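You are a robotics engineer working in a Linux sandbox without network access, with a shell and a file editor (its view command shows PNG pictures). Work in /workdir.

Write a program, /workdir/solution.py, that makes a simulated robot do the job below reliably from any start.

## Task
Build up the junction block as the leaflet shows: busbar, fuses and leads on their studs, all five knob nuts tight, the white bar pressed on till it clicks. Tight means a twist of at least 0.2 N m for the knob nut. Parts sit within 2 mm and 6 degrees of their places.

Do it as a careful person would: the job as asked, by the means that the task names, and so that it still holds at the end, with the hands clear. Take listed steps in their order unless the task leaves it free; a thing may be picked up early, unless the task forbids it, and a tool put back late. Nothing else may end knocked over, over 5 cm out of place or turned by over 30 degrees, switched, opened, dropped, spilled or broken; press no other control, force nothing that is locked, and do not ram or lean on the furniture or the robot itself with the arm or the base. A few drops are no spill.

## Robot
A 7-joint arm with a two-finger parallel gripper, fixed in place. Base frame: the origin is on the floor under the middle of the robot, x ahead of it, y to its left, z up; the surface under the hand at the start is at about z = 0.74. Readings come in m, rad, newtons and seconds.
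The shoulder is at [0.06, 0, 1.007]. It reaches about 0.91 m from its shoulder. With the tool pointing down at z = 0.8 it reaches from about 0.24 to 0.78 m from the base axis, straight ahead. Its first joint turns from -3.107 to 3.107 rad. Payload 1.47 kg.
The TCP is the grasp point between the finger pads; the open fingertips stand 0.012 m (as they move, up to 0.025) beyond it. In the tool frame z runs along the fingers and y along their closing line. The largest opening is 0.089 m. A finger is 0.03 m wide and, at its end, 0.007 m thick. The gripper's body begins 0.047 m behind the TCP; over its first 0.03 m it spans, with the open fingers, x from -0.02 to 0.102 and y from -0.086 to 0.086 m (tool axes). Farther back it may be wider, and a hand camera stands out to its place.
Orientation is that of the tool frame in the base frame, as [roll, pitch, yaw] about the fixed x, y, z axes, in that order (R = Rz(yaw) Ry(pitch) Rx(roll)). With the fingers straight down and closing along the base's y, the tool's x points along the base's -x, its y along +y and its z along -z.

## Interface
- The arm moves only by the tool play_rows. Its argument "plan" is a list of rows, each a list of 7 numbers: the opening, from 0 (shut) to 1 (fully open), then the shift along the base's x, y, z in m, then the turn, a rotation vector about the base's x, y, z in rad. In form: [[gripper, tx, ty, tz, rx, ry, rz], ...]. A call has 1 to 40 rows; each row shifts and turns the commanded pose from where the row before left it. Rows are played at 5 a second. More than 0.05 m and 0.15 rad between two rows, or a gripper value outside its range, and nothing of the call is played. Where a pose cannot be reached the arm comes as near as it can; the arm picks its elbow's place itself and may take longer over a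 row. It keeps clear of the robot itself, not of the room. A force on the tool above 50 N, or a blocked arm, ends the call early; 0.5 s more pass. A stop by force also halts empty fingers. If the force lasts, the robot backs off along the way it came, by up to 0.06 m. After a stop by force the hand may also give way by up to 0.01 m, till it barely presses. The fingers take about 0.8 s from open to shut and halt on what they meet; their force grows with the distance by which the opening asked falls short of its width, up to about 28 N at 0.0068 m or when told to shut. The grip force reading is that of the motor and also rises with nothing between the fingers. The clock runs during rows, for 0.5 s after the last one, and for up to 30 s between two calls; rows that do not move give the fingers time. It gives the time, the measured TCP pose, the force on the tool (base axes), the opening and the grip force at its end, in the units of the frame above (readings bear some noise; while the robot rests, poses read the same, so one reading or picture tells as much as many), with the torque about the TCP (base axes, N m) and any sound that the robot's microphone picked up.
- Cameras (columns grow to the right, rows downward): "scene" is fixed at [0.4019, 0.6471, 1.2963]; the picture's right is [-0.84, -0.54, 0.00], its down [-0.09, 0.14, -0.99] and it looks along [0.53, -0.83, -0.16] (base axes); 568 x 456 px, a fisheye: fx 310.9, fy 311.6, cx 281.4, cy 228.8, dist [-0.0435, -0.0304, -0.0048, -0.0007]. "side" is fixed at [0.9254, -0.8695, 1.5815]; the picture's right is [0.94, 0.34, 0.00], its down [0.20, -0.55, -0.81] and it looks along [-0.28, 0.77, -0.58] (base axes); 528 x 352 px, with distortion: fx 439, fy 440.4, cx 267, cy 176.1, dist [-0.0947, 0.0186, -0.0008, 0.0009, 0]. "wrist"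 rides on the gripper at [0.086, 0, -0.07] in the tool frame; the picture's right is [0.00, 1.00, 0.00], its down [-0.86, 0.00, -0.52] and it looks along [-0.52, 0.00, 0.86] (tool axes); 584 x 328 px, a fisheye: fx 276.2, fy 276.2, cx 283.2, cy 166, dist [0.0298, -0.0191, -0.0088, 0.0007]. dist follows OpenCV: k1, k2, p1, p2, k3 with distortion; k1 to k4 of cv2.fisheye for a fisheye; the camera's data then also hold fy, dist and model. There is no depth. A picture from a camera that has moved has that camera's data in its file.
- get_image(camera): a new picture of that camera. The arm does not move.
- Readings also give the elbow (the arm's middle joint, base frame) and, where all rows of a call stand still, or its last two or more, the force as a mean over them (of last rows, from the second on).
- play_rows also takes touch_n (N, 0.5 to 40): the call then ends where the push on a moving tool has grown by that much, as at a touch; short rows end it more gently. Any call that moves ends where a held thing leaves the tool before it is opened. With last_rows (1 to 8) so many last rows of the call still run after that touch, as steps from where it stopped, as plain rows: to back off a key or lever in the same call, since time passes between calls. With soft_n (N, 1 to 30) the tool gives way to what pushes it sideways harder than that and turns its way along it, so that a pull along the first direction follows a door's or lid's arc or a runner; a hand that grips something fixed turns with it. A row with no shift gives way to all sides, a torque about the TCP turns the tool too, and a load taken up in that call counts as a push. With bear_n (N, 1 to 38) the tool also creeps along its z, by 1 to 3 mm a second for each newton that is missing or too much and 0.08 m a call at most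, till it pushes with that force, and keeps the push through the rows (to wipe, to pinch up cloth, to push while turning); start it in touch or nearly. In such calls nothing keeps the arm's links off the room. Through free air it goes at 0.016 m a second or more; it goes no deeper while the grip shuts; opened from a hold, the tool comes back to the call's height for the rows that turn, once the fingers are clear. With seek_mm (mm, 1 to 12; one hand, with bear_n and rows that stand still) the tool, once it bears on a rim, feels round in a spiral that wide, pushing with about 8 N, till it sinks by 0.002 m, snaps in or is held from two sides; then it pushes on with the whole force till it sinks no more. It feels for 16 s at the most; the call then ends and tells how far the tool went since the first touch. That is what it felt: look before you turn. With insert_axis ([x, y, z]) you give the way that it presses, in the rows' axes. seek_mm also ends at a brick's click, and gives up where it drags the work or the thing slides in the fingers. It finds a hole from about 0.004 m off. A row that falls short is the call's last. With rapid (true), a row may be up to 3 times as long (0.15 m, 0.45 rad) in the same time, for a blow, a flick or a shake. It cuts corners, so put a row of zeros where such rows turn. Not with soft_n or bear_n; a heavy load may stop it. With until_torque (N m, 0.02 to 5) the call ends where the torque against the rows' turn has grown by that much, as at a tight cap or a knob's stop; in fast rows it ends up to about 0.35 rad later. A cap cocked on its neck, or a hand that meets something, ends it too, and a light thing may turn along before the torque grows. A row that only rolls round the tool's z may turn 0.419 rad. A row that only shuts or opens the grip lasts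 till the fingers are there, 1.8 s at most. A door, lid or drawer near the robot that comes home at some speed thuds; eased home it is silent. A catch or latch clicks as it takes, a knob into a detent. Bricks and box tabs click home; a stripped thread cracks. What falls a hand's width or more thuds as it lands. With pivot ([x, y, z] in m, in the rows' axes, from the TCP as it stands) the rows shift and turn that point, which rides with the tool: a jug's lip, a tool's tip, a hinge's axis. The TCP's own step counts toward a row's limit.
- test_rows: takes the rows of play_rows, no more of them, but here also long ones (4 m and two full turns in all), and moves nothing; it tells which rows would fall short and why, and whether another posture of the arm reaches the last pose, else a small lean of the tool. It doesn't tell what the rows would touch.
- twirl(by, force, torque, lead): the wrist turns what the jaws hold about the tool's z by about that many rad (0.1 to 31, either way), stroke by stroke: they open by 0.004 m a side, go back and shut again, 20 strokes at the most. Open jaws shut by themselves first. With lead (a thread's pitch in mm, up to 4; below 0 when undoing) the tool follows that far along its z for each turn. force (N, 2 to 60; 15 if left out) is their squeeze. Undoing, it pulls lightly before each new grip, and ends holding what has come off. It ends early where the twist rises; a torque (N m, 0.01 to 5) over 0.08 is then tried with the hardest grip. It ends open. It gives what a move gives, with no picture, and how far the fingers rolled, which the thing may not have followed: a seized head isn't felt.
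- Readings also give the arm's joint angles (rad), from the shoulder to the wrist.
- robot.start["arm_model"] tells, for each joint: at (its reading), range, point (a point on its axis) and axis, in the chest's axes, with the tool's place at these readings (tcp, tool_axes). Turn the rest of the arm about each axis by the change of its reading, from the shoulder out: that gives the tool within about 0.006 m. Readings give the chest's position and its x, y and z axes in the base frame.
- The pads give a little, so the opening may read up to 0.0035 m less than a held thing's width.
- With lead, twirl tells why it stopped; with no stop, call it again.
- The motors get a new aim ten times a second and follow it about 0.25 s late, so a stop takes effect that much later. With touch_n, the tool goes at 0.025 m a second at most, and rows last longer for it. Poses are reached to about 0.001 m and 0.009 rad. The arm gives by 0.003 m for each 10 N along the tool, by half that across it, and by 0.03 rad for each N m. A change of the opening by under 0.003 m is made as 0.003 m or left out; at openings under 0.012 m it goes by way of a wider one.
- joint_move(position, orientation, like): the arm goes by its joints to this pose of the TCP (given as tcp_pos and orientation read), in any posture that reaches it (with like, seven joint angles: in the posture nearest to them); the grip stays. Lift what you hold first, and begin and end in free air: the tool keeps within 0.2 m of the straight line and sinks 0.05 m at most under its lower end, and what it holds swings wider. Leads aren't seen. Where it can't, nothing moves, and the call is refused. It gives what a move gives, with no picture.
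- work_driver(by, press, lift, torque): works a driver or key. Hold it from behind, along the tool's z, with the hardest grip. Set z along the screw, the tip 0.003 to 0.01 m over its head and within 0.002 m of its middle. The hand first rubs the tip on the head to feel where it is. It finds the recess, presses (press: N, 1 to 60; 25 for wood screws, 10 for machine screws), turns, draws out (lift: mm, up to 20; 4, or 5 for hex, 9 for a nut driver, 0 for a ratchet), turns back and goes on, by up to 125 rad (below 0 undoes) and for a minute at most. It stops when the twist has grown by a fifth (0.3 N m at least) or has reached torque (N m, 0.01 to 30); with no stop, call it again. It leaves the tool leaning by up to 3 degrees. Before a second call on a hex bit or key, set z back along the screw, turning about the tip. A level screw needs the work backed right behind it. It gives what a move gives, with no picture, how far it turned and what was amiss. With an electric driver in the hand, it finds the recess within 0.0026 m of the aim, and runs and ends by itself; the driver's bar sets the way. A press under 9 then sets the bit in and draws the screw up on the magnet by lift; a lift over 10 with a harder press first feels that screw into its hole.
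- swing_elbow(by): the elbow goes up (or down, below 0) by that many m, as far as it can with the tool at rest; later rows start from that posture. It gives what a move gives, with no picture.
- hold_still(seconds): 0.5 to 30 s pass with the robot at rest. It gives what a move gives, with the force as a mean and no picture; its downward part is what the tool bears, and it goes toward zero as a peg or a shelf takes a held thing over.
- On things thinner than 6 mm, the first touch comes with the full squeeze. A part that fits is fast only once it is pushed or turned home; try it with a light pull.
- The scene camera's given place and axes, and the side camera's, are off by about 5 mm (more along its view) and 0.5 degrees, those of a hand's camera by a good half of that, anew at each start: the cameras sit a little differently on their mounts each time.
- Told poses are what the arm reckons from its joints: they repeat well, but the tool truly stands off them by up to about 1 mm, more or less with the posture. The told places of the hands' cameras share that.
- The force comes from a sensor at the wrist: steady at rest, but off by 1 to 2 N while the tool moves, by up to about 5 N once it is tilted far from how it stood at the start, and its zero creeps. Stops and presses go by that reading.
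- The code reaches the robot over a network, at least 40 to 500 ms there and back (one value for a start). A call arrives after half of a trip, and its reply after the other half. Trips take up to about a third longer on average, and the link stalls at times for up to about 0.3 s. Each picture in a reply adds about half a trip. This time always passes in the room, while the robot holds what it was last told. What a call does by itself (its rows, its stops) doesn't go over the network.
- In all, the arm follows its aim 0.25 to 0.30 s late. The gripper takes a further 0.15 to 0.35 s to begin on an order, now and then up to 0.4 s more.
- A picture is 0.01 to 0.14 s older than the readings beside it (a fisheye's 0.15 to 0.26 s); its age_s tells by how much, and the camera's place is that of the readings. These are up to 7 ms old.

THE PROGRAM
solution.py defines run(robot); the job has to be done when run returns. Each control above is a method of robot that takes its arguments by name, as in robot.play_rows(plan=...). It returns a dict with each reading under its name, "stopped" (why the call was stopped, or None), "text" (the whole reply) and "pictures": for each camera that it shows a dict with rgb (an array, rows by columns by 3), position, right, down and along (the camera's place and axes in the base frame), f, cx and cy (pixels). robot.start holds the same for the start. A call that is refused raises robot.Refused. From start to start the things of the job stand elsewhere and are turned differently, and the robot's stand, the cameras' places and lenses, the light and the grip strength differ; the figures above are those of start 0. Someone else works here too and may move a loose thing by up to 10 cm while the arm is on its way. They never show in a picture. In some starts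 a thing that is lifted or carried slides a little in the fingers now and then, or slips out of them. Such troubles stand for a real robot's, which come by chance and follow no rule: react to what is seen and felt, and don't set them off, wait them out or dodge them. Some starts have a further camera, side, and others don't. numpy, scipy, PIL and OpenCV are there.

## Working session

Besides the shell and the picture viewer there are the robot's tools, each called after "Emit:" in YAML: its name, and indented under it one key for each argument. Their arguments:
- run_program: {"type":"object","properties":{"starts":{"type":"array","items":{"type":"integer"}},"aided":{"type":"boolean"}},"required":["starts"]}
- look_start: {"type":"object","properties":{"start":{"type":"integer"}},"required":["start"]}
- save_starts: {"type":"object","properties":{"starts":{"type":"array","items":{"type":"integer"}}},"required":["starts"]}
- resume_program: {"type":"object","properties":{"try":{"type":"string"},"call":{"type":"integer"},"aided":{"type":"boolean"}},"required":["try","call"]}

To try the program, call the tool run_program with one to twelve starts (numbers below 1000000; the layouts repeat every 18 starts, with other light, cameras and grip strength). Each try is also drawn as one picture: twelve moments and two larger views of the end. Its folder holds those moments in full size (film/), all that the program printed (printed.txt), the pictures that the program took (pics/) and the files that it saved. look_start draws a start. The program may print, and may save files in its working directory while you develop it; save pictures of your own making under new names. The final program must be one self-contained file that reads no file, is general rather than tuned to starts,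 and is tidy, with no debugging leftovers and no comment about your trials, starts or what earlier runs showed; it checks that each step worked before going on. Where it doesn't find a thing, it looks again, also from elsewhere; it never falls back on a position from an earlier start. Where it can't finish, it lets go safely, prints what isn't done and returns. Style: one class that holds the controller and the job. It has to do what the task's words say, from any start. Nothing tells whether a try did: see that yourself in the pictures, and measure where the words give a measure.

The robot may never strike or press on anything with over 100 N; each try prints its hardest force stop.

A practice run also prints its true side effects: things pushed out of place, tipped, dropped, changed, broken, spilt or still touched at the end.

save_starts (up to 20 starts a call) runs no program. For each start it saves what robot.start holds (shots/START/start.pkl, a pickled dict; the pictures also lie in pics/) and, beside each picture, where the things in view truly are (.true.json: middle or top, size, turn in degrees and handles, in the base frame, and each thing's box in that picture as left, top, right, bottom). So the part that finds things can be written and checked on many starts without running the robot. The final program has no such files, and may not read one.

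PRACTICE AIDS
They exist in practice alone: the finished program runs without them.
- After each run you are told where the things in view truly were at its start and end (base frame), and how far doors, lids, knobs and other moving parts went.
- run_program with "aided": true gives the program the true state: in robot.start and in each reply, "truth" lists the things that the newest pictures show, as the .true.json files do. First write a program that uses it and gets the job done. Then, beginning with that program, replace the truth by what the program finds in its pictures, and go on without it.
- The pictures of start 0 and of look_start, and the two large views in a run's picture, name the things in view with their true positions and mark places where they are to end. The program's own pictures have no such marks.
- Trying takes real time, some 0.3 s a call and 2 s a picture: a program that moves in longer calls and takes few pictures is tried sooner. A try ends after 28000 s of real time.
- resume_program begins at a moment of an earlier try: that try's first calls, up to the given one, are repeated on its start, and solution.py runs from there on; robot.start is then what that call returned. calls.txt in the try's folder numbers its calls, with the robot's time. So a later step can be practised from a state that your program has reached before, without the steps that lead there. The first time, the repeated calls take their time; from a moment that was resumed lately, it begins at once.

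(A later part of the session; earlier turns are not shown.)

```bash
cd /workdir; sed -n 1,545p src/c_job.py
```

```text
# ------------------------------------------------------------------------------------------ job

SHOULDER = np.array([60.0, 0.0, 1007.0])
ARM_REACH = 645.0       # from the shoulder to the wrist, with the elbow not quite straight
WRIST = (247.0, 76.0)   # how far the wrist lies behind the TCP, and off the tool's axis
ROLL_LIMIT = 2.7        # of the camera, either way from pointing away from the shoulder
PITCH_LIMITS = (-0.52, 1.08)
THREAD = 1.25           # the studs' pitch
CABLE = 6.3             # the leads' radius
STROKE = 4.9            # one turn of the wrist on a nut

# The leaflet's steps in their order: each part and its place in the block's frame.
STEPS = [('busbar', shift(0, 0, 40) @ turn(z=pi / 2)),
         ('blue fuse', shift(-25.5, -55, 40)), ('yellow fuse', shift(-25.5, 55, 40)),
         ('blue lead', shift(-51, -55, 44.7)), ('yellow lead', shift(-51, 55, 44.7)),
         ('red lead', shift(0, 0, 43.5)),
         ('nut', shift(0, 55, 44.3)), ('nut', shift(0, 0, 46)), ('nut', shift(0, -55, 44.3)),
         ('nut', shift(-51, 55, 47.2)), ('nut', shift(-51, -55, 47.2)),
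         ('bar', shift(-136, 0, 59) @ turn(z=pi / 2))]
BUILT_UP = model([box((-70, 20), (-75, 75), (30, 82), 'any'),      # the room that the parts will take
                  box((-195, -70), (-70, 70), (0, 66), 'any')], 6.0)

# Holds on the parts: the width in the jaws, the point that is gripped and how far the fingertips
# pass it. The second group is for parts that lie on their side or back.
HOLDS = {name: Record(width=width, point=point, depth=depth) for name, width, point, depth in [
    ('busbar', 20, (0, 0, 1.5), 4), ('fuse', 19, (0, 0, 6.8), 1.8), ('lead', 13, (-44, 0, 6.3), 4.8),
    ('nut', 26.6, (0, 0, 20.5), 4.5), ('bar', 16, (0, 0, 7), 4),
    ('nut neck', 16, (0, 0, 4), 3.5), ('fuse tabs', 68, (0, 0, 3.5), 3),
    ('fuse side', 13.6, (0, 0, 6.8), 1.8), ('bar side', 14, (0, 0, 7), 4),
    ('busbar side', 3, (0, 0, 1.5), 2)]}

# For each kind of part:
#   others: further places along the part to grip it by
#   turns: the number of its turns onto itself about the vertical
#   lists: the rolls about its length at which it can lie
#   hover: how far over its place it hangs clear of the studs
#   rest: how far over its place it may come to rest once it is on them
KINDS = {
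    'busbar': Record(others=(-25, 25), turns=2, lists=(0, 0.8, -0.8, pi / 2), hover=21, rest=5.5),
    'fuse': Record(others=(-8, 8), turns=2, lists=(0, pi / 2, -pi / 2, pi), hover=20, rest=5.5),
    'lead': Record(others=(12, -25, -55, -83, -134), turns=1, lists=np.arange(-2, 4) * pi / 3, hover=22, rest=4.5),
    'nut': Record(turns=24, hover=16, rest=12),
    'bar': Record(others=(-65, -35, 35, 65), turns=2, lists=(0, pi / 2), hover=18, rest=8),
}
PITCHES = (0, 0.3, -0.3, 0.55, 0.8, 1.0)
NUDGES = [(0, 0), (0, 0), (0.9, 0), (-0.9, 0), (0, 0.9), (0, -0.9)]

LYING = (3, 3, 1e-3, 1e-4, 1e-4, 0.05)      # how far a pose may be off, for fit_edges
LOOSE = (3, 3, 3, 0.1, 0.1, 0.1)
MOUNT = (3, 3, 3, 0.005, 0.005, 0.005)
SETTLED = (0.5, 0.5, 1e-3, 1e-4, 1e-4, 0.002)
GRIPPED = (0.6, 0.2, 0.02, 0.003, 0.003, 0.003)
FIRM = (0.1, 0.2, 0.02, 0.003, 0.003, 0.003)


def telling_materials(name):
    return {'block': ['slate'], 'board': ['white'], 'busbar': ['copper'], 'bar': ['white'],
            'nut': ['black', 'brass']}.get(name, name.split()[:1])


def lowest(thing):
    return carried(thing.pose, thing.shape.corners)[:, 2].min()


def middle(thing):
    return carried(thing.pose, thing.shape.middle)


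def is_on_stud(part, place):
    return (part.name == 'nut' and norm((part.pose - place)[:2, 3]) < 4 and tilt(part.pose) < 0.25
            and part.pose[2, 3] < place[2, 3] + 12)


def resting(shape, attitude, x, y, z):
    """The pose of the shape in that attitude, with its middle over (x, y), standing at height z."""
    centre = carried(attitude, shape.middle)
    return shift(x - centre[0], y - centre[1], z - carried(attitude, shape.corners)[:, 2].min()) @ attitude


def half_turn(shape, axis):
    return about(shape.middle, turn(*pi * np.array(axis)))


def rolled(shape, roll):
    """The attitude of the shape, rolled so about its length, with both of its ends on the ground."""
    x, _, z = carried(turn(x=roll), shape.corners).T
    rise = z[x < shape.middle[0]].min() - z[x > shape.middle[0]].min()
    return turn(y=-rise / np.ptp(x)) @ turn(x=roll)


def ways_to_grip(part):
    """Lists of ways to take the part as it lies. Those of the first list bring it on, to its place or
    toward upright. The others, ever more awkward, serve to move it to where one of those can be had."""
    def ways(hold, headings, pitches=PITCHES, asides=(0,), alongs=(0,), skews=(0,)):
        return [Record(hold=HOLDS[hold], heading=heading, pitch=pitch, aside=aside, along=along, skew=skew)
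                for heading, pitch, aside, along, skew in product(headings, pitches, asides, alongs, skews)]

    name, pose = part.name.split()[-1], part.pose
    if name != 'nut':
        roll, headings = list_angle(pose), bearing(pose[:, 0]) + np.array([0, pi])
        hold = name + ' side' if 1 < abs(roll) < 2 and name + ' side' in HOLDS else name
        alongs = [along for along in part.kind.others if HOLDS[hold].point[0] + along > part.shape.low[0]]
        rest = ways(hold, headings, alongs=(0, *alongs), skews=(0, -0.3, 0.3, -0.6, 0.6, -0.9, 0.9))
        if abs(roll) < 1 or name in ('bar', 'busbar'):
            best = ways(hold, headings[:part.kind.turns], (0,))
        elif name == 'lead':
            best = []
        else:
            best = ways('fuse tabs', headings[:1 + (abs(roll) > 2)] - np.sign(roll) * pi / 2, (-0.25,), (-6,))
    else:
        all_round = bearing(pose[:, 2]) + np.arange(24) * pi / 12
        headings = all_round if np.sin(tilt(pose)) < 0.15 else all_round[::12]
        if tilt(pose) < 0.7:
            best, rest = ways('nut', headings, (0,)), ways('nut', all_round, asides=(0, -7, 7))
        elif tilt(pose) > 2.3:
            best = ways('nut neck', headings, PITCH_LIMITS[:1], (-4, -9))
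            rest = ways('nut neck', all_round, asides=(-4, -9))
        else:
            best = ways('nut', headings[:1], [max(PITCH_LIMITS[1] - 0.05 - tilt(pose), PITCH_LIMITS[0])])
            rest = ways('nut', headings, skews=(0, -0.4, 0.4))
    return [best] + [[way for way in rest if (abs(way.pitch) > 0.6) + 2 * np.ceil(abs(way.skew) / 0.7) == rank]
                     for rank in range(6)]


def arm_state(tool):
    """The tool's azimuth, radius and height round the shoulder, its roll and its lean."""
    offset = tool[:3, 3] - SHOULDER
    local = turn(z=-bearing(offset)) @ tool
    axis = np.cross([0, 0, -1], local[:3, 2])
    lean = axis / (norm(axis) + 1e-12) * (pi - tilt(tool))
    roll = bearing((turn(*-lean) @ local)[:3, 0])
    return np.array([bearing(offset), norm(offset[:2]), tool[2, 3], roll, *lean[:2]])


def arm_pose(azimuth, radius, z, roll, lean_x, lean_y):
    return (shift(*SHOULDER[:2]) @ turn(z=azimuth) @ shift(radius, 0, z) @ turn(lean_x, lean_y)
            @ hand(roll))


def wrist(tool):
    side = carried(inv(tool), SHOULDER)[:2]
    return carried(tool, [*side / norm(side) * WRIST[1], -WRIST[0]])


def in_reach(tool):
    return 230 < norm(wrist(tool) - SHOULDER) < ARM_REACH - 2 and abs(arm_state(tool)[3]) < ROLL_LIMIT


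def overreach(tool):
    """The level shift by which the wrist lies beyond the arm's reach."""
    x, y, z = wrist(tool) - SHOULDER
    return max(1 - np.sqrt(max(ARM_REACH ** 2 - z ** 2, 0)) / np.hypot(x, y), 0) * np.array([x, y, 0])


def drawn_in(tool):
    return shift(*-overreach(tool)) @ tool


def leaned_in(tool, pivot, headway):
    """The pose, leaned about the pivot as far as it takes for it to be reached with room to rise."""
    lean = np.cross(overreach(shift(z=headway) @ tool), [0, 0, 1]) / (wrist(tool) - pivot)[2]
    return about(pivot, turn(*lean)) @ tool


def straight(start, end, step, angle=0.14):
    """Poses from start to end, at most step and angle apart."""
    move, rotation = end[:3, 3] - start[:3, 3], rotation_vector(end @ inv(start))
    count = max(1, int(np.ceil(max(norm(move) / step, norm(rotation) / angle))))
    return [shift(*part * move) @ about(start[:3, 3], turn(*part * rotation)) @ start
            for part in np.arange(1, count + 1) / count]


def box_distance(points, low, high):
    outside = np.maximum(np.maximum(low - points, points - high), 0)
    return np.sqrt(np.einsum('ij,ij->i', outside, outside).min(initial=1e4))


class JunctionBlockJob:
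    """Moves the arm, keeps track of the things on the table and does the leaflet's steps.

    A step that meets a setback raises RuntimeError; the part is then looked for and taken anew.
    """

    def __init__(self, robot):
        self.robot = robot
        self.heard = ''                 # the sounds since the last part was picked up
        self.note(robot.start)
        self.aim = self.tool            # the commanded pose
        self.opening = FULL_OPENING     # the commanded opening
        self.balance = np.ones(3, np.float32)
        self.mount = np.eye(4)          # from the camera's told place to its true one
        self.camera_on_tool = inv(self.tool) @ self.view_of(robot.start).camera
        self.table_z = 740.0
        self.table = self.block = None
        self.things = []                # all that stands on the table
        self.held = None                # the part in the jaws; its grip is its pose in the tool
        self.to_do = list(STEPS)

    # ------------------------------------------------------------------------------------ moving

    def note(self, reply):
        roll, pitch, yaw = reply['orientation']
        self.tool = (shift(*1000 * np.array(reply['tcp_pos'])) @ turn(z=yaw) @ turn(y=pitch)
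                     @ turn(x=roll))
        self.width = 1000 * reply['grip_width']
        self.heard += reply.get('text', '').partition('heard:')[2].partition('\n')[0]
        self.reply = reply

    def play(self, poses, still=0, **options):
        """Moves the tool through the poses and tells whether it got to the last."""
        poses = [self.aim, *poses]
        poses += poses[-1:] * still
        for first in range(0, len(poses) - 1, 40):
            batch = poses[first:first + 41]
            self.note(self.robot.play_rows(plan=self.rows(batch), **options))
            if self.reply['stopped'] or 'out of reach' in self.reply['text']:
                self.aim = self.tool
                return False
            self.aim = batch[-1]
        return True

    def rows(self, poses):
        return [[float(value) for value in (self.opening / FULL_OPENING, *(b - a)[:3, 3] / 1000,
                                            *rotation_vector(b @ inv(a)))]
                for a, b in zip(poses, poses[1:])]

    def glide(self, goal, way=None):
        """Moves through free air, straight or along the way, and makes sure that it arrives."""
        for tolerance in (2, 2, 3, 4):
            if not self.play(way or straight(self.aim, goal, 15), still=2):
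                raise RuntimeError(f'a move ended early ({self.reply["stopped"] or "out of reach"})')
            # An error comes partly from friction in the joints, which the next move clears, and
            # partly from contacts, which leave the commanded pose uncertain.
            error = inv(self.aim) @ self.tool
            move, rotation = error[:3, 3], rotation_vector(error)
            arrived = max(norm(move), 100 * norm(rotation)) < tolerance
            share = 0.3 if arrived else 0.55
            self.aim, way = self.aim @ shift(*share * move) @ turn(*share * rotation), None
            if arrived:
                return
        raise RuntimeError('the arm does not follow')

    def rise(self, height):
        self.glide(drawn_in(shift(z=height) @ self.aim))

    def bear(self, force, rows):
        """Pushes down with that force for a while and eases off."""
        for push in (force, 1):
            self.play([], still=rows, bear_n=push)
        self.aim = shift(z=self.tool[2, 3] - self.aim[2, 3]) @ self.aim

    def lower(self, goal, beyond, touch):
        """Goes down to the goal and so far beyond, or till it touches; tells how far over the goal
        it stopped."""
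        near, end = (shift(z=min(z, self.aim[2, 3] - goal[2, 3])) @ goal for z in (10 - beyond, -beyond))
        if not self.play(straight(self.aim, near, 5) + straight(near, end, 2), touch_n=touch):
            self.aim = shift(z=self.tool[2, 3] - goal[2, 3]) @ goal
        return self.aim[2, 3] - goal[2, 3]

    def set_opening(self, opening):
        self.opening = min(opening, FULL_OPENING)
        self.play([], still=2)

    def cloud(self, without=None):
        """Points on the skin of all that the hand has to keep clear of."""
        points = np.vstack([np.zeros((0, 3))] + [carried(thing.pose, thing.shape.skin)
                                                 for thing in self.known(without, self.held)])
        return points[points[:, 2] > self.table_z + 1]

    def clearance(self, tool, opening, cloud, load=None):
        """How near the hand in that pose, with the part in it, comes to the points."""
        points = carried(inv(tool), cloud)
        gap = norm(cloud - wrist(tool), axis=1).min(initial=200) - 55
        if load:
            gap = min(gap, box_distance(carried(inv(load.grip), points), load.shape.low, load.shape.high))
        points[:, 1] = abs(points[:, 1])
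        points = points[(points[:, 1] < 130) & (abs(points[:, 0] - 40) < 120)]
        return min(gap, *(box_distance(points, *corners)
                          for corners in (*finger_boxes(opening), *body_boxes(opening))))

    def headroom(self, tool, opening):
        """How far the hand's body and the wrist stay over the table."""
        corners = [corner for low, high in body_boxes(opening) for corner in product(
            (low[0], high[0]), (-high[1], high[1]), (low[2], high[2]))]
        return min(carried(tool, corners)[:, 2].min(), wrist(tool)[2] - 55) - self.table_z

    def routes(self, goal):
        """Ways to the goal, up, round the shoulder and down, that keep clear of everything."""
        start, end, cloud = arm_state(self.aim), arm_state(goal), self.cloud()
        if start[3] * self.reply['joint angles'][6] > 1:
            start[3] -= np.sign(start[3]) * 2 * pi
        # Empty fingers come to their new opening on the way.
        openings = [self.width] if self.held else np.linspace(self.opening, self.width, 3)

        def leg(a, b, fineness=1):
            d = b - a
            count = int(np.ceil(fineness * max(norm([d[0] * max(a[1], b[1]), d[1], d[2]]) / 40,
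                                               (abs(d[0] + d[3]) + norm(d[4:]) * (1 + abs(d[0]))) / 0.14)))
            return [drawn_in(arm_pose(*a + d * (i + 1) / count)) for i in range(count)]

        def is_free(tool):
            loads = [Record(pose=tool @ self.held.grip, shape=self.held.shape)] if self.held else []
            return (self.headroom(tool, max(openings)) > 30
                    and carried(tool, (0, 0, TIP))[2] > self.table_z + 42
                    and all(lowest(load) > self.table_z + 38 for load in loads)
                    and all(self.clearance(tool, opening, cloud, self.held) > 7
                            for opening in {round(opening) for opening in openings}))

        for radius, rise in product((900, 520, 420), (0, 15, 30, 50, 80, 120, 170, 230)):
            floor = min(start[2], end[2]) + rise
            stops = [[state[0], r, max(state[2], floor), *state[3:]] for state, r in (
                (start, start[1]), (start, min(start[1], radius)),
                (end, min(end[1], radius)), (end, end[1]))]
            stops = np.array([start, *stops, end])
            if is_free(drawn_in(arm_pose(*stops[1]))) and all(
                    is_free(tool) for a, b in zip(stops[1:4], stops[2:5]) for tool in leg(a, b, 2)) and all(
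                    self.clearance(tool, openings[0], cloud) > 1 for tool in leg(stops[4], end, 4)):
                yield [tool for a, b in zip(stops, stops[1:]) for tool in leg(a, b)] or [goal]

    def travel(self, goal, then=None):
        """Goes to the goal if there is a way to it, and on from it to then; tells if there was."""
        for way in islice(self.routes(goal), 3):
            trial = [self.aim, *way[::-1][::len(way) // 36 + 1][::-1], goal if then is None else then]
            if 'would fall short' not in self.robot.test_rows(plan=self.rows(trial)):
                self.glide(goal, way)
                return True
        return False

    def unwind(self):
        """Brings the empty arm back to its usual posture if its joints have wound up."""
        joints, azimuth = self.reply['joint angles'], arm_state(self.aim)[0]
        if abs(joints[2]) > 1.4 or abs(joints[4]) > 1.6:
            goal = arm_pose(azimuth, 440, self.table_z + 330, 0, 0, 0)
            if not self.travel(goal):
                self.play(straight(self.aim, shift(z=150) @ self.aim, 30))
            self.note(self.robot.joint_move(position=(goal[:3, 3] / 1000).tolist(),
                                            orientation=[pi, 0.0, float(azimuth)],
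                                            like=[float(azimuth), 0.0, 0.0, 1.9, 0.0, 1.4, 0.0]))
            trace('unwind', joints, self.reply['joint angles'], self)
            self.aim = self.tool

    # ----------------------------------------------------------------------------------- looking

    def view_of(self, reply):
        return make_view(reply['pictures']['wrist'], self.tool, self.width, self.balance, self.mount)

    def look(self):
        return self.view_of(self.robot.get_image(camera='wrist'))

    def known(self, *without):
        return [thing for thing in self.things if all(thing is not other for other in without)]

    def scenery(self, *without):
        return [self.table, *self.known(*without)]

    def look_around(self):
        """Pictures of the whole table, from high up."""
        self.opening, views = FULL_OPENING, []
        stops = list(zip(np.radians(np.arange(-72, 73, 24)), [0.9, 0.6] * 4))
        for azimuth, lean in stops if arm_state(self.aim)[0] < 0 else stops[::-1]:
            self.unwind()
            if self.travel(arm_pose(azimuth, 440, self.table_z + 330, 0, 0, -lean)):
                views.append(self.look())
        return views

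    def look_at(self, target, count, distance, without=None):
        """Pictures of a point from so many sides."""
        self.opening, views, cloud = FULL_OPENING, [], self.cloud()
        choices = []
        for roll, pitch, farther in product(np.arange(-2.4, 2.5, 0.4), (0, 0.3, 0.6, 0.9), (1, 1.25, 1.6)):
            tool = hand(bearing(target - SHOULDER) + roll, pitch)
            camera = tool @ self.camera_on_tool
            tool = shift(*target - carried(camera, (0, 0, distance * farther))) @ tool
            eye = carried(tool, self.camera_on_tool[:3, 3])
            if in_reach(tool) and self.clearance(tool, FULL_OPENING, cloud) > 20:
                covered = hidden(target + np.c_[ring(10, 6), np.zeros(6)], eye, self.known(without))
                choices.append(Record(tool=tool, ray=camera[:3, 2], roll=roll,
                                      cost=pitch + 2 * (farther - 1) + 4 * covered.mean()))
        rays = []
        while choices and len(views) < count:
            roll = arm_state(self.aim)[3]
            choices.sort(key=lambda choice: choice.cost + 0.15 * abs(choice.roll - roll) + sum(
                5 * max(0.75 - norm(choice.ray - ray), 0) for ray in rays))
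            choice = choices.pop(0)
            if self.travel(choice.tool):
                views.append(self.look())
                rays.append(choice.ray)
        return views

    def look_over_block(self):
        return self.look_at(carried(self.block.pose, (-50, 0, 40)), 4, 210, self.block)

    def add(self, name, shape, pose):
        self.things.append(Record(name=name, shape=shape, pose=pose, kind=KINDS.get(name.split()[-1]),
                                  grip=None, misses=[], setbacks=0, done=False))
        return self.things[-1]

    def supports(self, name, spot, without):
        """The heights at which a part may lie at the spot: on the table or on what stands there."""
        heights = {0, 18} if name == 'busbar' else {0}
        for thing in self.known(without):
            for solid in thing.shape.solids:
                corners = np.float32(carried(thing.pose, solid.corners))
                outline = cv2.convexHull(corners[:, :2].copy())
                if solid.material and cv2.pointPolygonTest(outline, tuple(spot[:2].tolist()), True) > -18:
                    heights.add(round(corners[:, 2].max() - self.table_z))
        return [self.table_z + height for height in heights if height < 62]

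    def search(self, name, shape, views, area, gain, width, without=None):
        """The best place for the shape among the unexplained patches of its material, or None."""
        known, results = self.scenery(without), []
        attitudes = [turn(z=yaw) for yaw in np.linspace(0, 2 * pi, 72, endpoint=False)]
        if name == 'nut':
            attitudes = [np.eye(4), turn(x=pi)]
        mask = sum(gain[material].clip(0) for material in telling_materials(name)) > 0.35
        for outline in blobs(area, mask, width)[:10]:
            centre, sides, _ = cv2.minAreaRect(outline)
            if max(sides) > 0.4 * shape.radius and norm(centre - SHOULDER[:2]) < 930:
                heights = self.supports(name, np.array(centre), without)
                poses = [resting(shape, attitude, *centre, z) for attitude in attitudes for z in heights]
                step = max(1.5, shape.radius / 40)
                results += match(shape, poses, 25 + 0.3 * shape.radius, step, views, known)[:1]
        best, best_merit = None, 0
        for result in results:
            if result.news > 0.3 and result.right > 0.55:
                fit = fit_edges(shape, result.pose, views, known[1:], LYING, searches=(3, 2, 1.5))
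                if result.news + result.right + fit.support > best_merit:
                    best, best_merit = fit.pose, result.news + result.right + fit.support
        return best

    def read_table(self, views):
        """Finds the table, the block and all that is in the way."""
        area = grid((300, 0, self.table_z), 950, 4)
        mats = blobs(area, mosaic(views, area, [])[1]['mat'] > 0.5, 20)
        if not mats:
            raise RuntimeError('the table was not found')
        (x, y), (length, depth), angle = cv2.minAreaRect(mats[0])
        top = box((4 - length / 2, length / 2 - 4), (4 - depth / 2, depth / 2 - 4), (-1, 0), 'mat')
        self.table = Record(shape=model([top], 200),
                            pose=shift(x, y, self.table_z) @ turn(z=np.radians(angle)))
        self.things = []
        gain = mosaic(views, area, self.scenery())[0]
        pose = self.search('block', SHAPES['block'], views, area, gain, 100)
        if pose is None:
            raise RuntimeError('the block was not found')
        self.block = self.add('block', SHAPES['block'], pose)
        for outline in blobs(area, gain['white'] > 0.4, 20)[:1]:
            leaflet, centre = leaflet_model('white'), outline.mean(0)
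            poses = [resting(leaflet, turn(z=bearing(centre) + yaw), *centre, self.table_z)
                     for yaw in np.arange(-1.4, 1.4, 0.07)]
            pose = match(leaflet, poses, 200, 8, views, self.scenery())[0].pose
            pose = fit_edges(leaflet, pose, views, self.things, (10, 10, *LYING[2:]),
                             searches=(8, 5, 3, 2)).pose
            self.add('leaflet', leaflet_model('any'), pose)
        gain = mosaic(views, area, self.scenery())[0]
        pose = self.search('board', SHAPES['board'], views, area, gain, 30)
        if pose is not None:
            self.add('board', SHAPES['board'], pose)
        gain = mosaic(views, area, self.scenery())[0]
        for outline in blobs(area, gain['any'] * (gain['mat'] == 0) > 0.6, 44):
            corners = cv2.boxPoints(cv2.minAreaRect(outline))
            corners += 12 * (corners - corners.mean(0)) / norm(corners - corners.mean(0), axis=1)[:, None]
            solid = prism(*[np.c_[corners, np.full(4, z)] for z in (0, 110)], 'any')
            self.add('clutter', model([solid], 10), shift(z=self.table_z))

    def find_parts(self, views):
        """Adds the parts that are not yet known: first the plain ones, then fainter and higher ones."""
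        names = [name for name, _ in STEPS] + ['green fuse']
        for height, width in ((10, 12), (10, 7), (30, 7)):
            missing = Counter(names) - Counter(thing.name for thing in self.things)
            if missing:
                area = grid((300, 0, self.table_z + height), 950, 3)
                gain = mosaic(views, area, self.scenery())[0]
            for name in sorted(missing.elements(), key=lambda name: (-SHAPES[name].radius, name)):
                pose = self.search(name, SHAPES[name], views, area, gain, width if name == 'nut' else 7)
                if pose is not None:
                    self.add(name, SHAPES[name], pose)

    def calibrate(self, overview):
        """Measures the block from all sides, and with it how the camera sits on its mount."""
        block = self.block
        views = overview + self.look_over_block()

        def adjust(freedom, searches):
            fit = fit_edges(block.shape, block.pose, views, self.known(block), freedom,
                            mount_freedom=MOUNT, searches=searches)
            if fit.support < 0.3:
                raise RuntimeError('the block could not be measured')
            block.pose, self.mount = fit.pose, self.mount @ fit.mount
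            for view in views:
                view.camera = view.camera @ fit.mount

        adjust((5, 5, 3, *LYING[3:]), np.repeat((14, 10, 7, 5, 3, 2), 3))
        self.opening = 0
        deck = block.pose @ shift(-45, 0, DECK + TIP) @ hand(0)
        if not self.travel(shift(z=35) @ deck) or self.lower(deck, 8, 3) < -7:
            raise RuntimeError('the height of the block could not be felt')
        self.bear(3, 4)
        self.table_z = self.tool[2, 3] - TIP - DECK
        self.rise(45)
        for thing in self.scenery():
            thing.pose[2, 3] = self.table_z
        adjust(LYING, np.repeat((6, 4, 3, 2, 1.5), 2))

    def take_stock(self):
        """Finds everything on the table."""
        views = self.look_around()
        self.balance = colour_balance(views)
        for view in views:
            view.image *= self.balance
        self.read_table(views)
        self.calibrate(views)
        for thing in self.things:
            fits = [fit_edges(thing.shape, thing.pose @ turn(z=yaw), views, self.known(thing), LYING)
                    for yaw in {'board': (0, pi), 'leaflet': (0,)}.get(thing.name, ())]
            thing.pose = max(fits, key=lambda fit: fit.support).pose if fits else thing.pose
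        self.find_parts(views)

    def identify(self, part, views):
        """Works out how the part lies near its known place; tells whether it is there."""
        shape, known = part.shape, self.scenery(part)
        heights = self.supports(part.name, middle(part), part)
        step = max(0.8, shape.radius / 70)

        def guess(attitudes, near, span, step=step):
            poses = [resting(shape, attitude, *carried(near, shape.middle)[:2], z)
                     for attitude in attitudes for z in heights]
            best_by_height = {}
            for found in match(shape, poses, span, step, views, known):
                best_by_height.setdefault(round(lowest(Record(shape=shape, pose=found.pose))), found)
            return [found for found in best_by_height.values() if found.score > 0][:5]

        def spun(attitude, count):
            return [turn(z=yaw) @ attitude for yaw in np.arange(count) * 2 * pi / count]

        def is_propped(pose):
            heights = carried(pose, shape.corners)[:, 2] - self.table_z
            return heights.min() > -2.5 and (part.name == 'nut' or heights.max() > shape.high[2] + 5)

        may_lean = norm((self.cloud(part) - middle(part))[:, :2], axis=1).min() < shape.radius
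        untouched = part.name != 'nut' and not part.setbacks    # then it most likely lies flat
        if part.name == 'nut':
            leans = [(lean, LYING) for lean in (0, pi, 1.23, pi / 2)]
            leans += [(lean, LOOSE) for lean in (0.35, 0.9, 1.4, 1.9, pi - 0.35) if may_lean]
            trials = [(found, freedom) for lean, freedom in leans
```

```bash
cd /workdir; sed -n 546,1073p src/c_job.py
```

```text
                      for found in guess(spun(turn(y=lean), 16 if lean % pi else 1), part.pose, 16)]
        else:
            headings = spun(turn(z=bearing(part.pose[:, 0])), 64)[:64 // part.kind.turns]
            slopes = (0, -0.3, 0.3, -0.6, 0.6) if may_lean and not untouched else (0,)
            trials = []
            for rough in guess([heading @ turn(y=slope) for heading, slope in product(headings, slopes)],
                               part.pose, 20 + 0.8 * shape.radius, 2 * step)[:1]:
                stances = [([turn(z=bearing(rough.pose[:, 0]))], LYING)]
                if may_lean:
                    stances.append(([rough.pose @ turn(y=0.15 * k) for k in range(-2, 3)], LOOSE))
                for roll, (attitudes, freedom) in product(part.kind.lists, stances):
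                    attitudes = [turn(z=yaw) @ attitude @ rolled(shape, roll)
                                 for yaw, attitude in product((-0.05, 0, 0.05), attitudes)]
                    trials += [(found, freedom) for found in guess(attitudes, rough.pose, 24)]
        fits, doubt = [], 0.25 if untouched else 0.08
        for found, freedom in trials:
            fit = fit_edges(shape, found.pose, views, known[1:], freedom)
            apart = abs(fit.pose - found.pose)[2] @ [shape.radius, shape.radius, 0, 1]
            if freedom is LYING or is_propped(fit.pose) and (apart > 3.5 or abs(found.pose[2, 0]) > 0.1):
                fit.fill = match(shape, [fit.pose], step, step, views, known)[0]
                fit.merit = (fit.support + fit.fill.right - doubt * (freedom is LOOSE)
                             + fit.fill.score / max(found.score for found, _ in trials)
                             - 0.15 * (untouched and tilt(fit.pose) > 1))
                fits.append(fit)
        best = max(fits, key=lambda fit: fit.merit, default=None)
        trace('identify', part.name, best, fits, part, self)
        if best is None or best.fill.right < 0.7 or best.fill.news < 0.15 or best.support < 0.25:
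            return False
        # The bar's top and bottom look alike, so it is taken to lie nearest to its known attitude.
        twins = [best.pose @ half_turn(shape, axis) for axis in np.eye(3) if part.name == 'bar']
        part.pose = min([best.pose, *twins], key=lambda pose: norm((pose - part.pose)[:3, :3]))
        return True

    def whereabouts(self, part, views, area):
        """The likeliest pose of a lost part. One that lies aslope is told only by its colour."""
        gain = mosaic(views, area, self.scenery(part))[0]
        pose = self.search(part.name, part.shape, views, area, gain, 7, part)
        glow = cv2.GaussianBlur(gain[telling_materials(part.name)[0]].clip(0), (0, 0), 10 / area.step)
        _, strength, _, cell = cv2.minMaxLoc(glow)
        if pose is None and strength > 0.24 and part.name != 'nut':
            return resting(part.shape, part.pose, *area.corner + np.multiply(cell, area.step), self.table_z)
        return part.pose if pose is None else pose

    def locate(self, part):
        """Measures the part from close by. If it is gone, looks for it farther and farther off."""
        for scope in ('near', 'wide', 'all', None):
            views = self.look_at(middle(part), 3, 150 + 0.4 * part.shape.radius, part)
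            if self.identify(part, views):
                return
            area = grid((*middle(part)[:2], self.table_z + 10), 220, 2)
            if scope == 'wide':
                views = self.look_at(middle(part), 3, 320, part)
            elif scope == 'all':
                views, area = self.look_around(), grid((300, 0, self.table_z + 10), 950, 3)
            if scope:
                part.pose = self.whereabouts(part, views, area)
        self.things = self.known(part)
        raise RuntimeError('it was not found')

    def fit_grip(self, view, freedom, move=np.eye(4)):
        """Fits the held part to the view, from its known grip, moved between the pads."""
        part, pads = self.held, self.tool @ shift(z=TIP - 5)
        return fit_edges(part.shape, pads @ move @ inv(pads) @ self.tool @ part.grip, [view], [],
                         freedom, pads)

    def check_grip(self, view):
        """Measures anew how the held part sits in the jaws, in case it has slid."""
        part = self.held
        firm = self.fit_grip(view, FIRM)
        pitches = (0,) if part.name == 'nut' else (-0.08, 0, 0.08)
        freedom = (*FIRM[:2], 3, FIRM[3], 0.06 if any(pitches) else FIRM[4], FIRM[5])
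        loose = max((self.fit_grip(view, freedom, shift(z=z) @ turn(y=pitch))
                     for z, pitch in product((0, 3, 6), pitches)), key=lambda fit: fit.support)
        trace('inspect', part, firm, loose, 0, self)
        if loose.support > firm.support + 0.04:
            part.grip = inv(self.tool) @ loose.pose

    # ---------------------------------------------------------------------------------- gripping

    def grasp(self, part, way, cloud):
        """The hand's pose and opening for taking the part in that way, or None if it cannot be had."""
        hold, tip = way.hold, tip_length(way.hold.width)
        point = carried(part.pose, np.add(hold.point, (way.along, 0, 0)))
        square = (shift(*point) @ hand(way.heading, way.pitch)
                  @ shift(12 * max(np.sin(way.pitch), 0) - way.aside, 0, hold.depth - tip))
        floor = lowest(part) + 1.3
        if part.name == 'busbar':
            floor -= 4 if floor > self.table_z + 16 and way.along == 0 else 0.8
        square = shift(z=max(floor - carried(square, [(-15, 0, tip), (15, 0, tip)])[:, 2].min(), 0)) @ square
        tool = about(point, turn(z=way.skew)) @ square
        if not in_reach(tool) or any(norm((tool - miss) * [30, 30, 30, 1]) < 15 for miss in part.misses):
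            return None
        # The jaws square a leaning nut up as they close.
        askew = np.cross(square[:3, 1], part.pose[:3, 2]) * (square[:, 1] @ part.pose[:, 2])
        squared = about(point, turn(*askew)) @ part.pose if part.name == 'nut' else part.pose
        load, skin = Record(shape=part.shape, grip=inv(square) @ squared), carried(part.pose, part.shape.skin)
        snug = next((opening for opening in np.arange(hold.width + 6, FULL_OPENING, 3)
                     if self.clearance(tool, opening, skin) > 2.5), None)
        for opening in (min(snug + 6, FULL_OPENING), snug) if snug else ():
            room = min(self.clearance(shift(z=z) @ tool, opening, cloud, load if way.skew else None)
                       for z in ((0, 11, 23, 35) if way.pitch else (0,)))
            if room > 1.2 and self.headroom(tool, opening) > 8:
                cost = (max(6 - room, 0) + 3 * (opening == snug) + 3 * abs(way.pitch) + 10 * abs(way.skew)
                        + abs(way.along) / 30 + 0.3 * abs(arm_state(tool)[3] - 0.7 * arm_state(self.aim)[3]))
                return Record(tool=tool, grip=load.grip, opening=opening, width=hold.width, cost=cost)
        return None

    def grasps(self, part, pose=None, lists=None):
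        """The grasps on the part that are in reach and clear, the best first. Given a pose, those from
        the first lists of ways that will be had there while the block is built up."""
        cloud = self.cloud(part)
        if pose is not None:
            part = Record(**{**vars(part), 'pose': pose})
            cloud = np.vstack([cloud, carried(self.block.pose, BUILT_UP.skin)])
        cloud = cloud[norm(cloud[:, :2] - middle(part)[:2], axis=1) < 420]
        for ways in ways_to_grip(part)[:lists]:
            yield from sorted(filter(None, (self.grasp(part, way, cloud) for way in ways)),
                              key=lambda grasp: grasp.cost)

    def take_hold(self, part):
        """Grips the part where it was measured."""
        for grasp in self.grasps(part):
            self.opening = grasp.opening
            if self.travel(shift(z=35) @ grasp.tool, grasp.tool):
                break
        else:
            self.drag_out(part)
            raise RuntimeError('it could not be gripped where it lay')
        view, known = self.look(), self.scenery(part)
        fit = fit_edges(part.shape, part.pose, [view], known[1:], (1, 1, *LYING[2:5], 0.02))
        fill = match(part.shape, [fit.pose], 1, 1, [view], known)
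        trace('hover', part, fit, fill, grasp, self)
        if not fill or fill[0].right < 0.55 or fit.support < 0.2:
            raise RuntimeError('it is no longer where it was')
        tool, part.pose = fit.pose @ inv(part.pose) @ grasp.tool, fit.pose
        self.play(straight(self.aim, drawn_in(shift(z=30) @ tool), 10))
        short = self.lower(tool, 0, 4)
        part.misses.append(tool)
        if short > 2.5:
            raise RuntimeError('a finger met something on the way down')
        if short > 0:
            self.play([shift(z=0.3) @ self.aim])
        self.set_opening(0)
        trace('gripped', part, short, self)
        on_edge = part.name != 'nut' and abs(np.sin(2 * list_angle(part.pose))) > 0.4
        if self.width < 2 or abs(self.width - grasp.width) > 2.5 and not on_edge:
            raise RuntimeError('the jaws did not close on it')
        if part.name == 'bar' and abs(self.width - grasp.width) > 1:     # it lies on its other face
            roll = pi / 2 if self.width < grasp.width else -list_angle(part.pose)
            grasp.grip = grasp.grip @ about(part.shape.middle, turn(x=roll))
        off = carried(inv(tool), self.tool[:3, 3])
        part.grip, part.misses = shift(-off[0], 0, -off[2]) @ grasp.grip, []
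        self.held, self.heard = part, ''
        fit = self.fit_grip(self.look(), GRIPPED)
        trace('reference', part, fit, self)
        part.grip = inv(self.tool) @ fit.pose

    def release(self):
        """Opens the jaws and draws them off."""
        if self.held:
            self.held.pose, self.held = self.tool @ self.held.grip, None
        self.set_opening(self.width + 8)
        back = self.aim @ shift(z=-15)
        goal = drawn_in(shift(z=42 + self.aim[2, 3] - back[2, 3]) @ back)
        self.glide(goal, straight(self.aim, back, 5) + straight(back, goal, 15))

    def resting_pitch(self, part):
        """The pitch of the hand at which the held part would stay as it is set down."""
        if part.name == 'nut' or abs(part.grip[1, 0]) > 0.7:
            upright = np.arctan2(part.grip[0, 2], -part.grip[2, 2])
            pitches = wrapped(upright + np.array([0, -pi / 2, pi / 2, pi]))
        else:
            pitches = wrapped(np.arctan2(part.grip[2, 0], part.grip[0, 0]) + np.array([0, pi]))
        beyond = abs(pitches.clip(*PITCH_LIMITS) - pitches)
        return pitches.clip(*PITCH_LIMITS)[np.argmin(np.maximum(beyond, 0.3))]

    def is_shut_in(self, part):
        """Whether the part can be had now, but hardly once the block is built up."""
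        return (norm(middle(part) - middle(self.block)) < 200 + part.shape.radius
                and not any(self.grasps(part, part.pose, 2)) and any(self.grasps(part)))

    def free_patches(self, part, pitch):
        """Places on the table with room for the held part and the fingers, each with a heading for
        the hand, the handiest first."""
        attitude, skin = hand(0, pitch), part.shape.skin
        tips = list(product((-15, 15), (-self.width / 2 - 12, self.width / 2 + 12), [TIP]))
        outline = carried(attitude, np.vstack([carried(part.grip, skin[::len(skin) // 30]), tips]))
        outline = (outline - carried(attitude @ part.grip, part.shape.middle)) @ (1, 1j, 0)
        azimuth, radius, roll = (axis.ravel() for axis in np.meshgrid(
            np.arange(-1.6, 1.6, 0.04), np.arange(380, 730, 20), np.arange(-2.5, 2.6, 0.25)))
        spots = SHOULDER[0] + radius * np.exp(1j * azimuth)
        points = spots[:, None] + np.exp(1j * (azimuth + roll))[:, None] * outline
        points = np.stack([points.real, points.imag, 0 * points.real], -1)
        local = carried(inv(self.table.pose), points)[..., :2]
        room = (self.table.shape.high[:2] - abs(local)).min((1, 2)) - 15
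        gaps = cKDTree(self.cloud()[:, :2]).query(points[room > 8, :, :2], distance_upper_bound=80)[0]
        room[room > 8] = np.minimum(room[room > 8], gaps.min(1))
        strain = abs(abs(roll) - 1.5) if abs(pitch) > 0.4 else abs(roll - arm_state(self.aim)[3] / 2)
        cost = (abs(spots - self.aim[:2, 3] @ (1, 1j)) + 10 * (60 - room).clip(0) + 60 * strain
                + 2 * (radius - 620).clip(0))
        return [(spots[i].real, spots[i].imag, azimuth[i] + roll[i])
                for i in np.argsort(cost) if room[i] > 8]

    def set_down_poses(self, part):
        """The hand's poses that set the held part down where it can be taken up well."""
        pitch, cloud = self.resting_pitch(part), self.cloud()
        for lists, (x, y, heading) in product((1, 2, 0), self.free_patches(part, pitch)[:700]):
            pose = resting(part.shape, hand(heading, pitch) @ part.grip, x, y, self.table_z)
            tool = pose @ inv(part.grip)
            if (in_reach(tool) and self.headroom(tool, self.width) > 8
                    and self.clearance(tool, self.width + 10, cloud) > 6
                    and (not lists or any(self.grasps(part, pose, lists)))):
                yield tool

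    def put_down(self):
        """Sets the held part down on a free patch of the table."""
        part = self.held
        for tool in islice(self.set_down_poses(part), 40):
            if not self.travel(shift(z=40) @ tool, tool):
                continue
            short = self.lower(tool, 6, 3)
            trace('down', part, short, self)
            if short < 10:
                return self.release()
            self.rise(35)
        raise RuntimeError('there is no room to set it down')

    def touch(self, tool):
        """Lowers the fingertips onto a part that they should meet in that pose."""
        short = self.lower(tool, 5, 2.5)
        trace('wipe', short, self)
        if abs(short) > 4:
            raise RuntimeError('it was not felt where it was seen')

    def wipe(self, part, point, move, attitudes, follows=1.0):
        """Sets the shut fingertips on the part and draws them along, so that it follows by that
        share of the move; tells whether there was room for it."""
        cloud, skin = self.cloud(part), carried(part.pose, part.shape.skin)
        gaps = cKDTree(cloud[cloud[:, 2] > lowest(part) + 2]).query(
            skin + np.linspace(0, follows, 6)[:, None, None] * move, distance_upper_bound=6)[0].min(1)
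        if gaps.min() < min(gaps[0] - 0.5, 5):
            return False
        for attitude in attitudes:
            tool = shift(*point) @ attitude @ shift(15 * np.sign(attitude[2, 0].round(2)), 0, -TIP)
            if all(in_reach(pose) and self.clearance(pose, 0, cloud) > 2 for pose in (tool, shift(*move) @ tool)):
                self.opening = 0
                if self.travel(shift(z=30) @ tool, tool):
                    self.touch(tool)
                    self.play(straight(self.aim, shift(*move) @ self.aim, 1.5), still=2, bear_n=6)
                    trace('wiped', (self.tool - tool)[:3, 3], self)
                    self.aim, part.pose = self.tool, shift(*follows * move) @ part.pose
                    self.rise(35)
                    return True
        return False

    def roll_over(self, lead, listing):
        """Rolls a lead onto its ring's face; tells whether there was room for it."""
        heading = bearing(lead.pose[:, 0]) + pi / 2
        move = 2.3 * CABLE * listing * np.array([np.cos(heading), np.sin(heading), 0])
        point = carried(lead.pose, (lead.shape.low[0], 0, CABLE)) + (0, 0, CABLE) - move / 4
        return self.wipe(lead, point, move, [hand(heading), hand(heading + pi)], 0.5)

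    def tip_over(self, bar, listing):
        """Tips the bar a quarter turn toward upright: one pad is set on the edge of its top, drawn
        outward and pushed down. Tells whether there was room for it."""
        frame = shift(*middle(bar)[:2], lowest(bar)) @ turn(z=bearing(bar.pose[:, 0]) + pi * (listing < 0))
        _, half, height = carried(inv(frame) @ bar.pose, bar.shape.corners).max(0)
        steps = [shift(*frame[:3, :3] @ (0, y, z)) for y, z in ((0, -1), (8.5, -2.5), (10.5, -11))]
        self.opening, cloud = 40, self.cloud(bar)
        if box_distance(carried(inv(bar.pose), cloud), bar.shape.low, bar.shape.high) < 7:
            return False
        for heading in (0, pi):
            tool = frame @ shift(0, half - 4.5 - self.opening / 2, height + TIP) @ hand(heading)
            if all(in_reach(step @ tool) and self.clearance(step @ tool, self.opening, cloud) > 2
                   for step in steps) and self.travel(shift(z=30) @ tool, tool):
                self.touch(tool)
                stops = [step @ self.aim for step in steps]
                self.play([stops[0], *straight(*stops[:2], 1.5), *straight(*stops[1:], 1.5)], still=1,
                          touch_n=20)
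                # Half of the turn is taken as done; the next look tells on which face it lies.
                bar.pose = about(middle(bar), turn(*-pi / 4 * frame[:3, 0])) @ bar.pose
                self.rise(40)
                return True
        return False

    def turn_over(self, part):
        """Turns a lead or a bar that lies on its side or back; tells whether it did."""
        means = {'lead': self.roll_over, 'bar': self.tip_over,
                 'busbar': self.tip_over}.get(part.name.split()[-1])
        listing = list_angle(part.pose)
        return means and abs(listing) > 0.6 and lowest(part) < self.table_z + 3 and means(part, listing)

    def drag_out(self, part):
        """Drags the part toward where it can be gripped, if there is such a place near by."""
        skin = carried(part.pose, part.shape.skin)
        top = skin[skin[:, 2] > skin[:, 2].max() - 1]
        points = {norm(top - spot, axis=1).argmin() for spot in (top.mean(0), *skin[::len(skin) // 6])}
        points = sorted(top[list(points)], key=lambda point: norm(point - top.mean(0)))
        attitudes = [hand(bearing(middle(part) - SHOULDER) + roll, pitch)
                     for pitch in PITCHES for roll in np.arange(-2.4, 2.5, 0.3)]
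        for length, (x, y) in product((25, 50, 90), ring(1, 12)):
            move = length * np.array([x, y, 0])
            if any(self.grasps(part, shift(*move) @ part.pose, 3)) and any(
                    self.wipe(part, point, move, attitudes) for point in points):
                return

    # -------------------------------------------------------------------------------- assembling

    def seat_poses(self, part, place):
        """The hand's poses that bring the held part to its place, the best first."""
        cloud, turns = self.cloud(), part.kind.turns
        if part.name == 'nut' and (abs(carried(part.grip, HOLDS['nut'].point)[0]) > 1.5
                                   or part.grip[2, 2] > -np.cos(0.05)):
            return []
        wanted = 2.5 if part.name == 'nut' else 0
        tools = [place @ turn(z=2 * pi * k / turns) @ inv(part.grip) for k in range(turns)]
        tools = [leaned_in(tool, place[:3, 3], part.kind.hover + 12) for tool in tools
                 if tilt(tool) > pi - 0.2 and norm(overreach(tool)) < 8]
        tools = [tool for tool in tools if in_reach(tool)]
        tools.sort(key=lambda tool: abs(arm_state(tool)[3] - wanted))
        return [tool for tool in tools[:3]
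                if self.clearance(shift(z=3.5) @ tool, self.width + 6, cloud) > 0.5]

    def thread_on(self, part, place):
        """Lowers the held part onto its studs or pins; tells whether its grip allowed that."""
        hover, rest = part.kind.hover, part.kind.rest
        if not any(self.travel(shift(z=hover) @ tool, tool) for tool in self.seat_poses(part, place)):
            return False
        for nudge in NUDGES if part.name == 'nut' else NUDGES[:2]:
            view = self.look()
            self.check_grip(view)
            part.pose = self.tool @ part.grip
            block = fit_edges(self.block.shape, self.block.pose, [view], self.known(self.block), SETTLED,
                              searches=(2, 1.5))
            target = block.pose @ inv(self.block.pose) @ place @ shift(*nudge)
            tool = min(self.seat_poses(part, target), key=lambda tool: norm(tool - self.aim), default=None)
            if tool is None or norm(rotation_vector(tool @ inv(self.aim))) > 0.5:
                return False
            self.play(straight(self.aim, shift(z=hover - 2) @ tool, 10))
            short = self.lower(tool, 2, 3)
            trace('thread', part, short, block, target, self)
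            if short > rest and part.name != 'nut':
                self.play([], still=6, bear_n=3, seek_mm=3)
                self.aim, short = self.tool, self.tool[2, 3] - tool[2, 3]
                trace('thread', part, short, block, target, self)
            if short < rest and (part.name != 'nut' or self.start_thread()):
                part.pose = self.aim @ part.grip
                return True
            self.glide(shift(z=hover) @ tool)
        return False

    def stroke(self, start, angle):
        """The poses that turn a nut down its thread by the angle."""
        return [start @ turn(z=part * angle) @ shift(z=part * angle / (2 * pi) * THREAD)
                for part in np.arange(1, 13) / 12]

    def start_thread(self):
        """Turns the nut onto its stud and tries with a light pull whether the thread has taken."""
        start = self.aim
        free = self.play(self.stroke(start, STROKE), bear_n=4, until_torque=0.15)
        self.bear(1, 2)
        turned = self.aim
        fast = not self.play(straight(turned, shift(z=4) @ turned, 1), touch_n=3)
        trace('start', free, fast, (self.tool - start)[2, 3], (turned - start)[2, 3], self)
        if fast and self.reply['stopped'] and 'left the tool' in self.reply['stopped']:
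            raise RuntimeError('it slipped out of the jaws')
        self.aim = shift(z=self.tool[2, 3] - turned[2, 3]) @ turned
        if fast and free:
            return True
        angle = (arm_state(start)[3] - arm_state(turned)[3]) % (2 * pi)
        self.play(self.stroke(self.aim, -angle))
        return False

    def run_down(self, nut, place):
        """Runs the started nut down its stud in long strokes."""
        left = nut.pose[2, 3] - place[2, 3]
        end = self.aim @ shift(*carried(nut.grip, HOLDS['nut'].point)[:2])
        self.held = None
        while left > 1.6:
            self.set_opening(self.width + 8)
            self.glide(end)
            self.play([end @ turn(z=-part * STROKE) for part in np.arange(1, 13) / 12])
            self.set_opening(0)
            if abs(self.width - HOLDS['nut'].width) > 2.5:
                raise RuntimeError('it came off its stud')
            turned = self.play(self.stroke(self.aim, STROKE), until_torque=0.15)
            trace('stroke', left, turned, place, self)
            if not turned:
                break
            end, left = self.aim, left - STROKE / (2 * pi) * THREAD

    def tighten(self, place):
        """Turns the nut between the jaws till it is tight."""
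        self.held = None
        for _ in range(5):
            self.note(self.robot.twirl(by=12, force=15, lead=THREAD, torque=0.3))
            self.aim, self.opening = self.tool, self.width
            trace('twirl', place, self)
            if 'torque asked for' in self.reply['text']:
                return self.rise(40)
        raise RuntimeError('it did not come tight')

    def press_home(self, bar, place):
        """Lets go of the bar on its pins and presses it down with shut fingers till it clicks."""
        self.release()
        self.set_opening(0)
        for along, force in ((0, 31), (0, 38), (-55, 34), (55, 34)):
            point = place @ shift(along, 0, bar.shape.high[2] + TIP)
            tool = min((point @ hand(heading) for heading in (0, pi)), key=lambda tool: norm(tool - self.aim))
            self.glide(shift(z=15) @ tool)
            self.lower(tool, 4, 4)
            self.bear(force, 9)
            trace('press', force, self.heard, tool, self)
            if 'snap' in self.heard or 'click' in self.heard:
                self.rise(20)
                return self.set_opening(40)
        bar.pose = place @ half_turn(bar.shape, (1, 0, 0))
        raise RuntimeError('it did not click, so it is taken to lie upside down')

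    def is_seated(self, part, place):
        """Looks whether the part sits in its place."""
        view, known = self.look(), self.scenery(part)
        fit = fit_edges(part.shape, place, [view], known[1:], LYING)
        fill = match(part.shape, [fit.pose], 1, 1, [view], known)
        error = inv(place) @ fit.pose
        trace('seated', part, fit, fill, error, self)
        return (bool(fill) and fill[0].right > 0.65 and fit.support > 0.2 and norm(error[:3, 3]) < 3
                and (part.name == 'nut' or abs(bearing(error[:, 0])) < 0.05))

    def next_part(self, name, place):
        """The loose part to take next for the step: a nut left on its stud, a part that would get
        shut in, or else the nearest of that name. None if there is none."""
        loose = [thing for thing in self.things
                 if not thing.done and thing.name in (later for later, _ in self.to_do)]
        parts = ([part for part in loose if is_on_stud(part, place)]
                 or [part for part in loose if part.setbacks < 3 and self.is_shut_in(part)]
                 or [part for part in loose if part.name == name])
        return min(parts, default=None, key=lambda part: norm(middle(part) - self.block.pose[:3, 3])
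                   + 300 * (tilt(part.pose) > 2) + 1000 * (part.setbacks // 3))

    def attempt(self, part, name, place):
        """Works on the part for the step of that name; tells whether the step is then done."""
        self.locate(part)
        if self.turn_over(part):
            return False
        self.take_hold(part)
        if not is_on_stud(part, place):
            self.rise(35)
            if part.name != name or not self.thread_on(part, place):
                self.put_down()
                return False
            if name == 'nut':
                self.run_down(part, place)
        if name == 'nut':
            self.tighten(place)
        elif name == 'bar':
            self.press_home(part, place)
        else:
            self.release()
        if not self.is_seated(part, place):
            raise RuntimeError('it does not sit in its place')
        part.pose, part.done = place, True
        return True

    def install(self, name, seat):
        """Puts one part in its place."""
        place, part, setback, searches = self.block.pose @ seat, None, None, 0
        for _ in range(20):
            try:
                if setback:
                    self.let_go()
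                    setback = None
                self.unwind()
                part = self.next_part(name, place)
                if part:
                    if self.attempt(part, name, place):
                        return
                elif searches < 4:
                    searches += 1
                    self.find_parts(self.look_around() if searches % 2 else self.look_over_block())
                else:
                    setback = 'it was not found'
                    break
            except (RuntimeError, self.robot.Refused) as error:
                setback = error
                if part:
                    part.setbacks += 1
                print(f'{name}: {error}')
        raise RuntimeError(f'{name}: {setback or "it could not be brought onto its place"}')

    def let_go(self):
        """Frees the hand after a setback."""
        part = self.held
        if part and self.width < 1.2:
            x, y, _ = carried(self.tool @ part.grip, part.shape.middle)
            part.pose, self.held = resting(part.shape, self.tool @ part.grip, x, y, self.table_z), None
        if self.held:
            self.rise(20)
            self.put_down()
        elif self.tool[2, 3] < self.table_z + 160:
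            self.release()

    def withdraw(self):
        """Leaves the hand empty and clear of the work."""
        if self.held or self.opening == 0:
            try:
                self.let_go()
            except (RuntimeError, self.robot.Refused):
                if self.held:
                    self.lower(self.aim, self.aim[2, 3] - self.table_z, 3)
                self.set_opening(self.width + 8)
        self.play(straight(self.aim, shift(z=60) @ self.aim, 30))

    def run(self):
        try:
            self.take_stock()
            while self.to_do:
                self.install(*self.to_do[0])
                self.to_do.pop(0)
        except (RuntimeError, self.robot.Refused) as error:
            print(f'Stopped: {error}. Not done:', ', '.join(name for name, _ in self.to_do))
        else:
            print('The junction block is built up.')
        self.withdraw()


def run(robot):
    JunctionBlockJob(robot).run()
```

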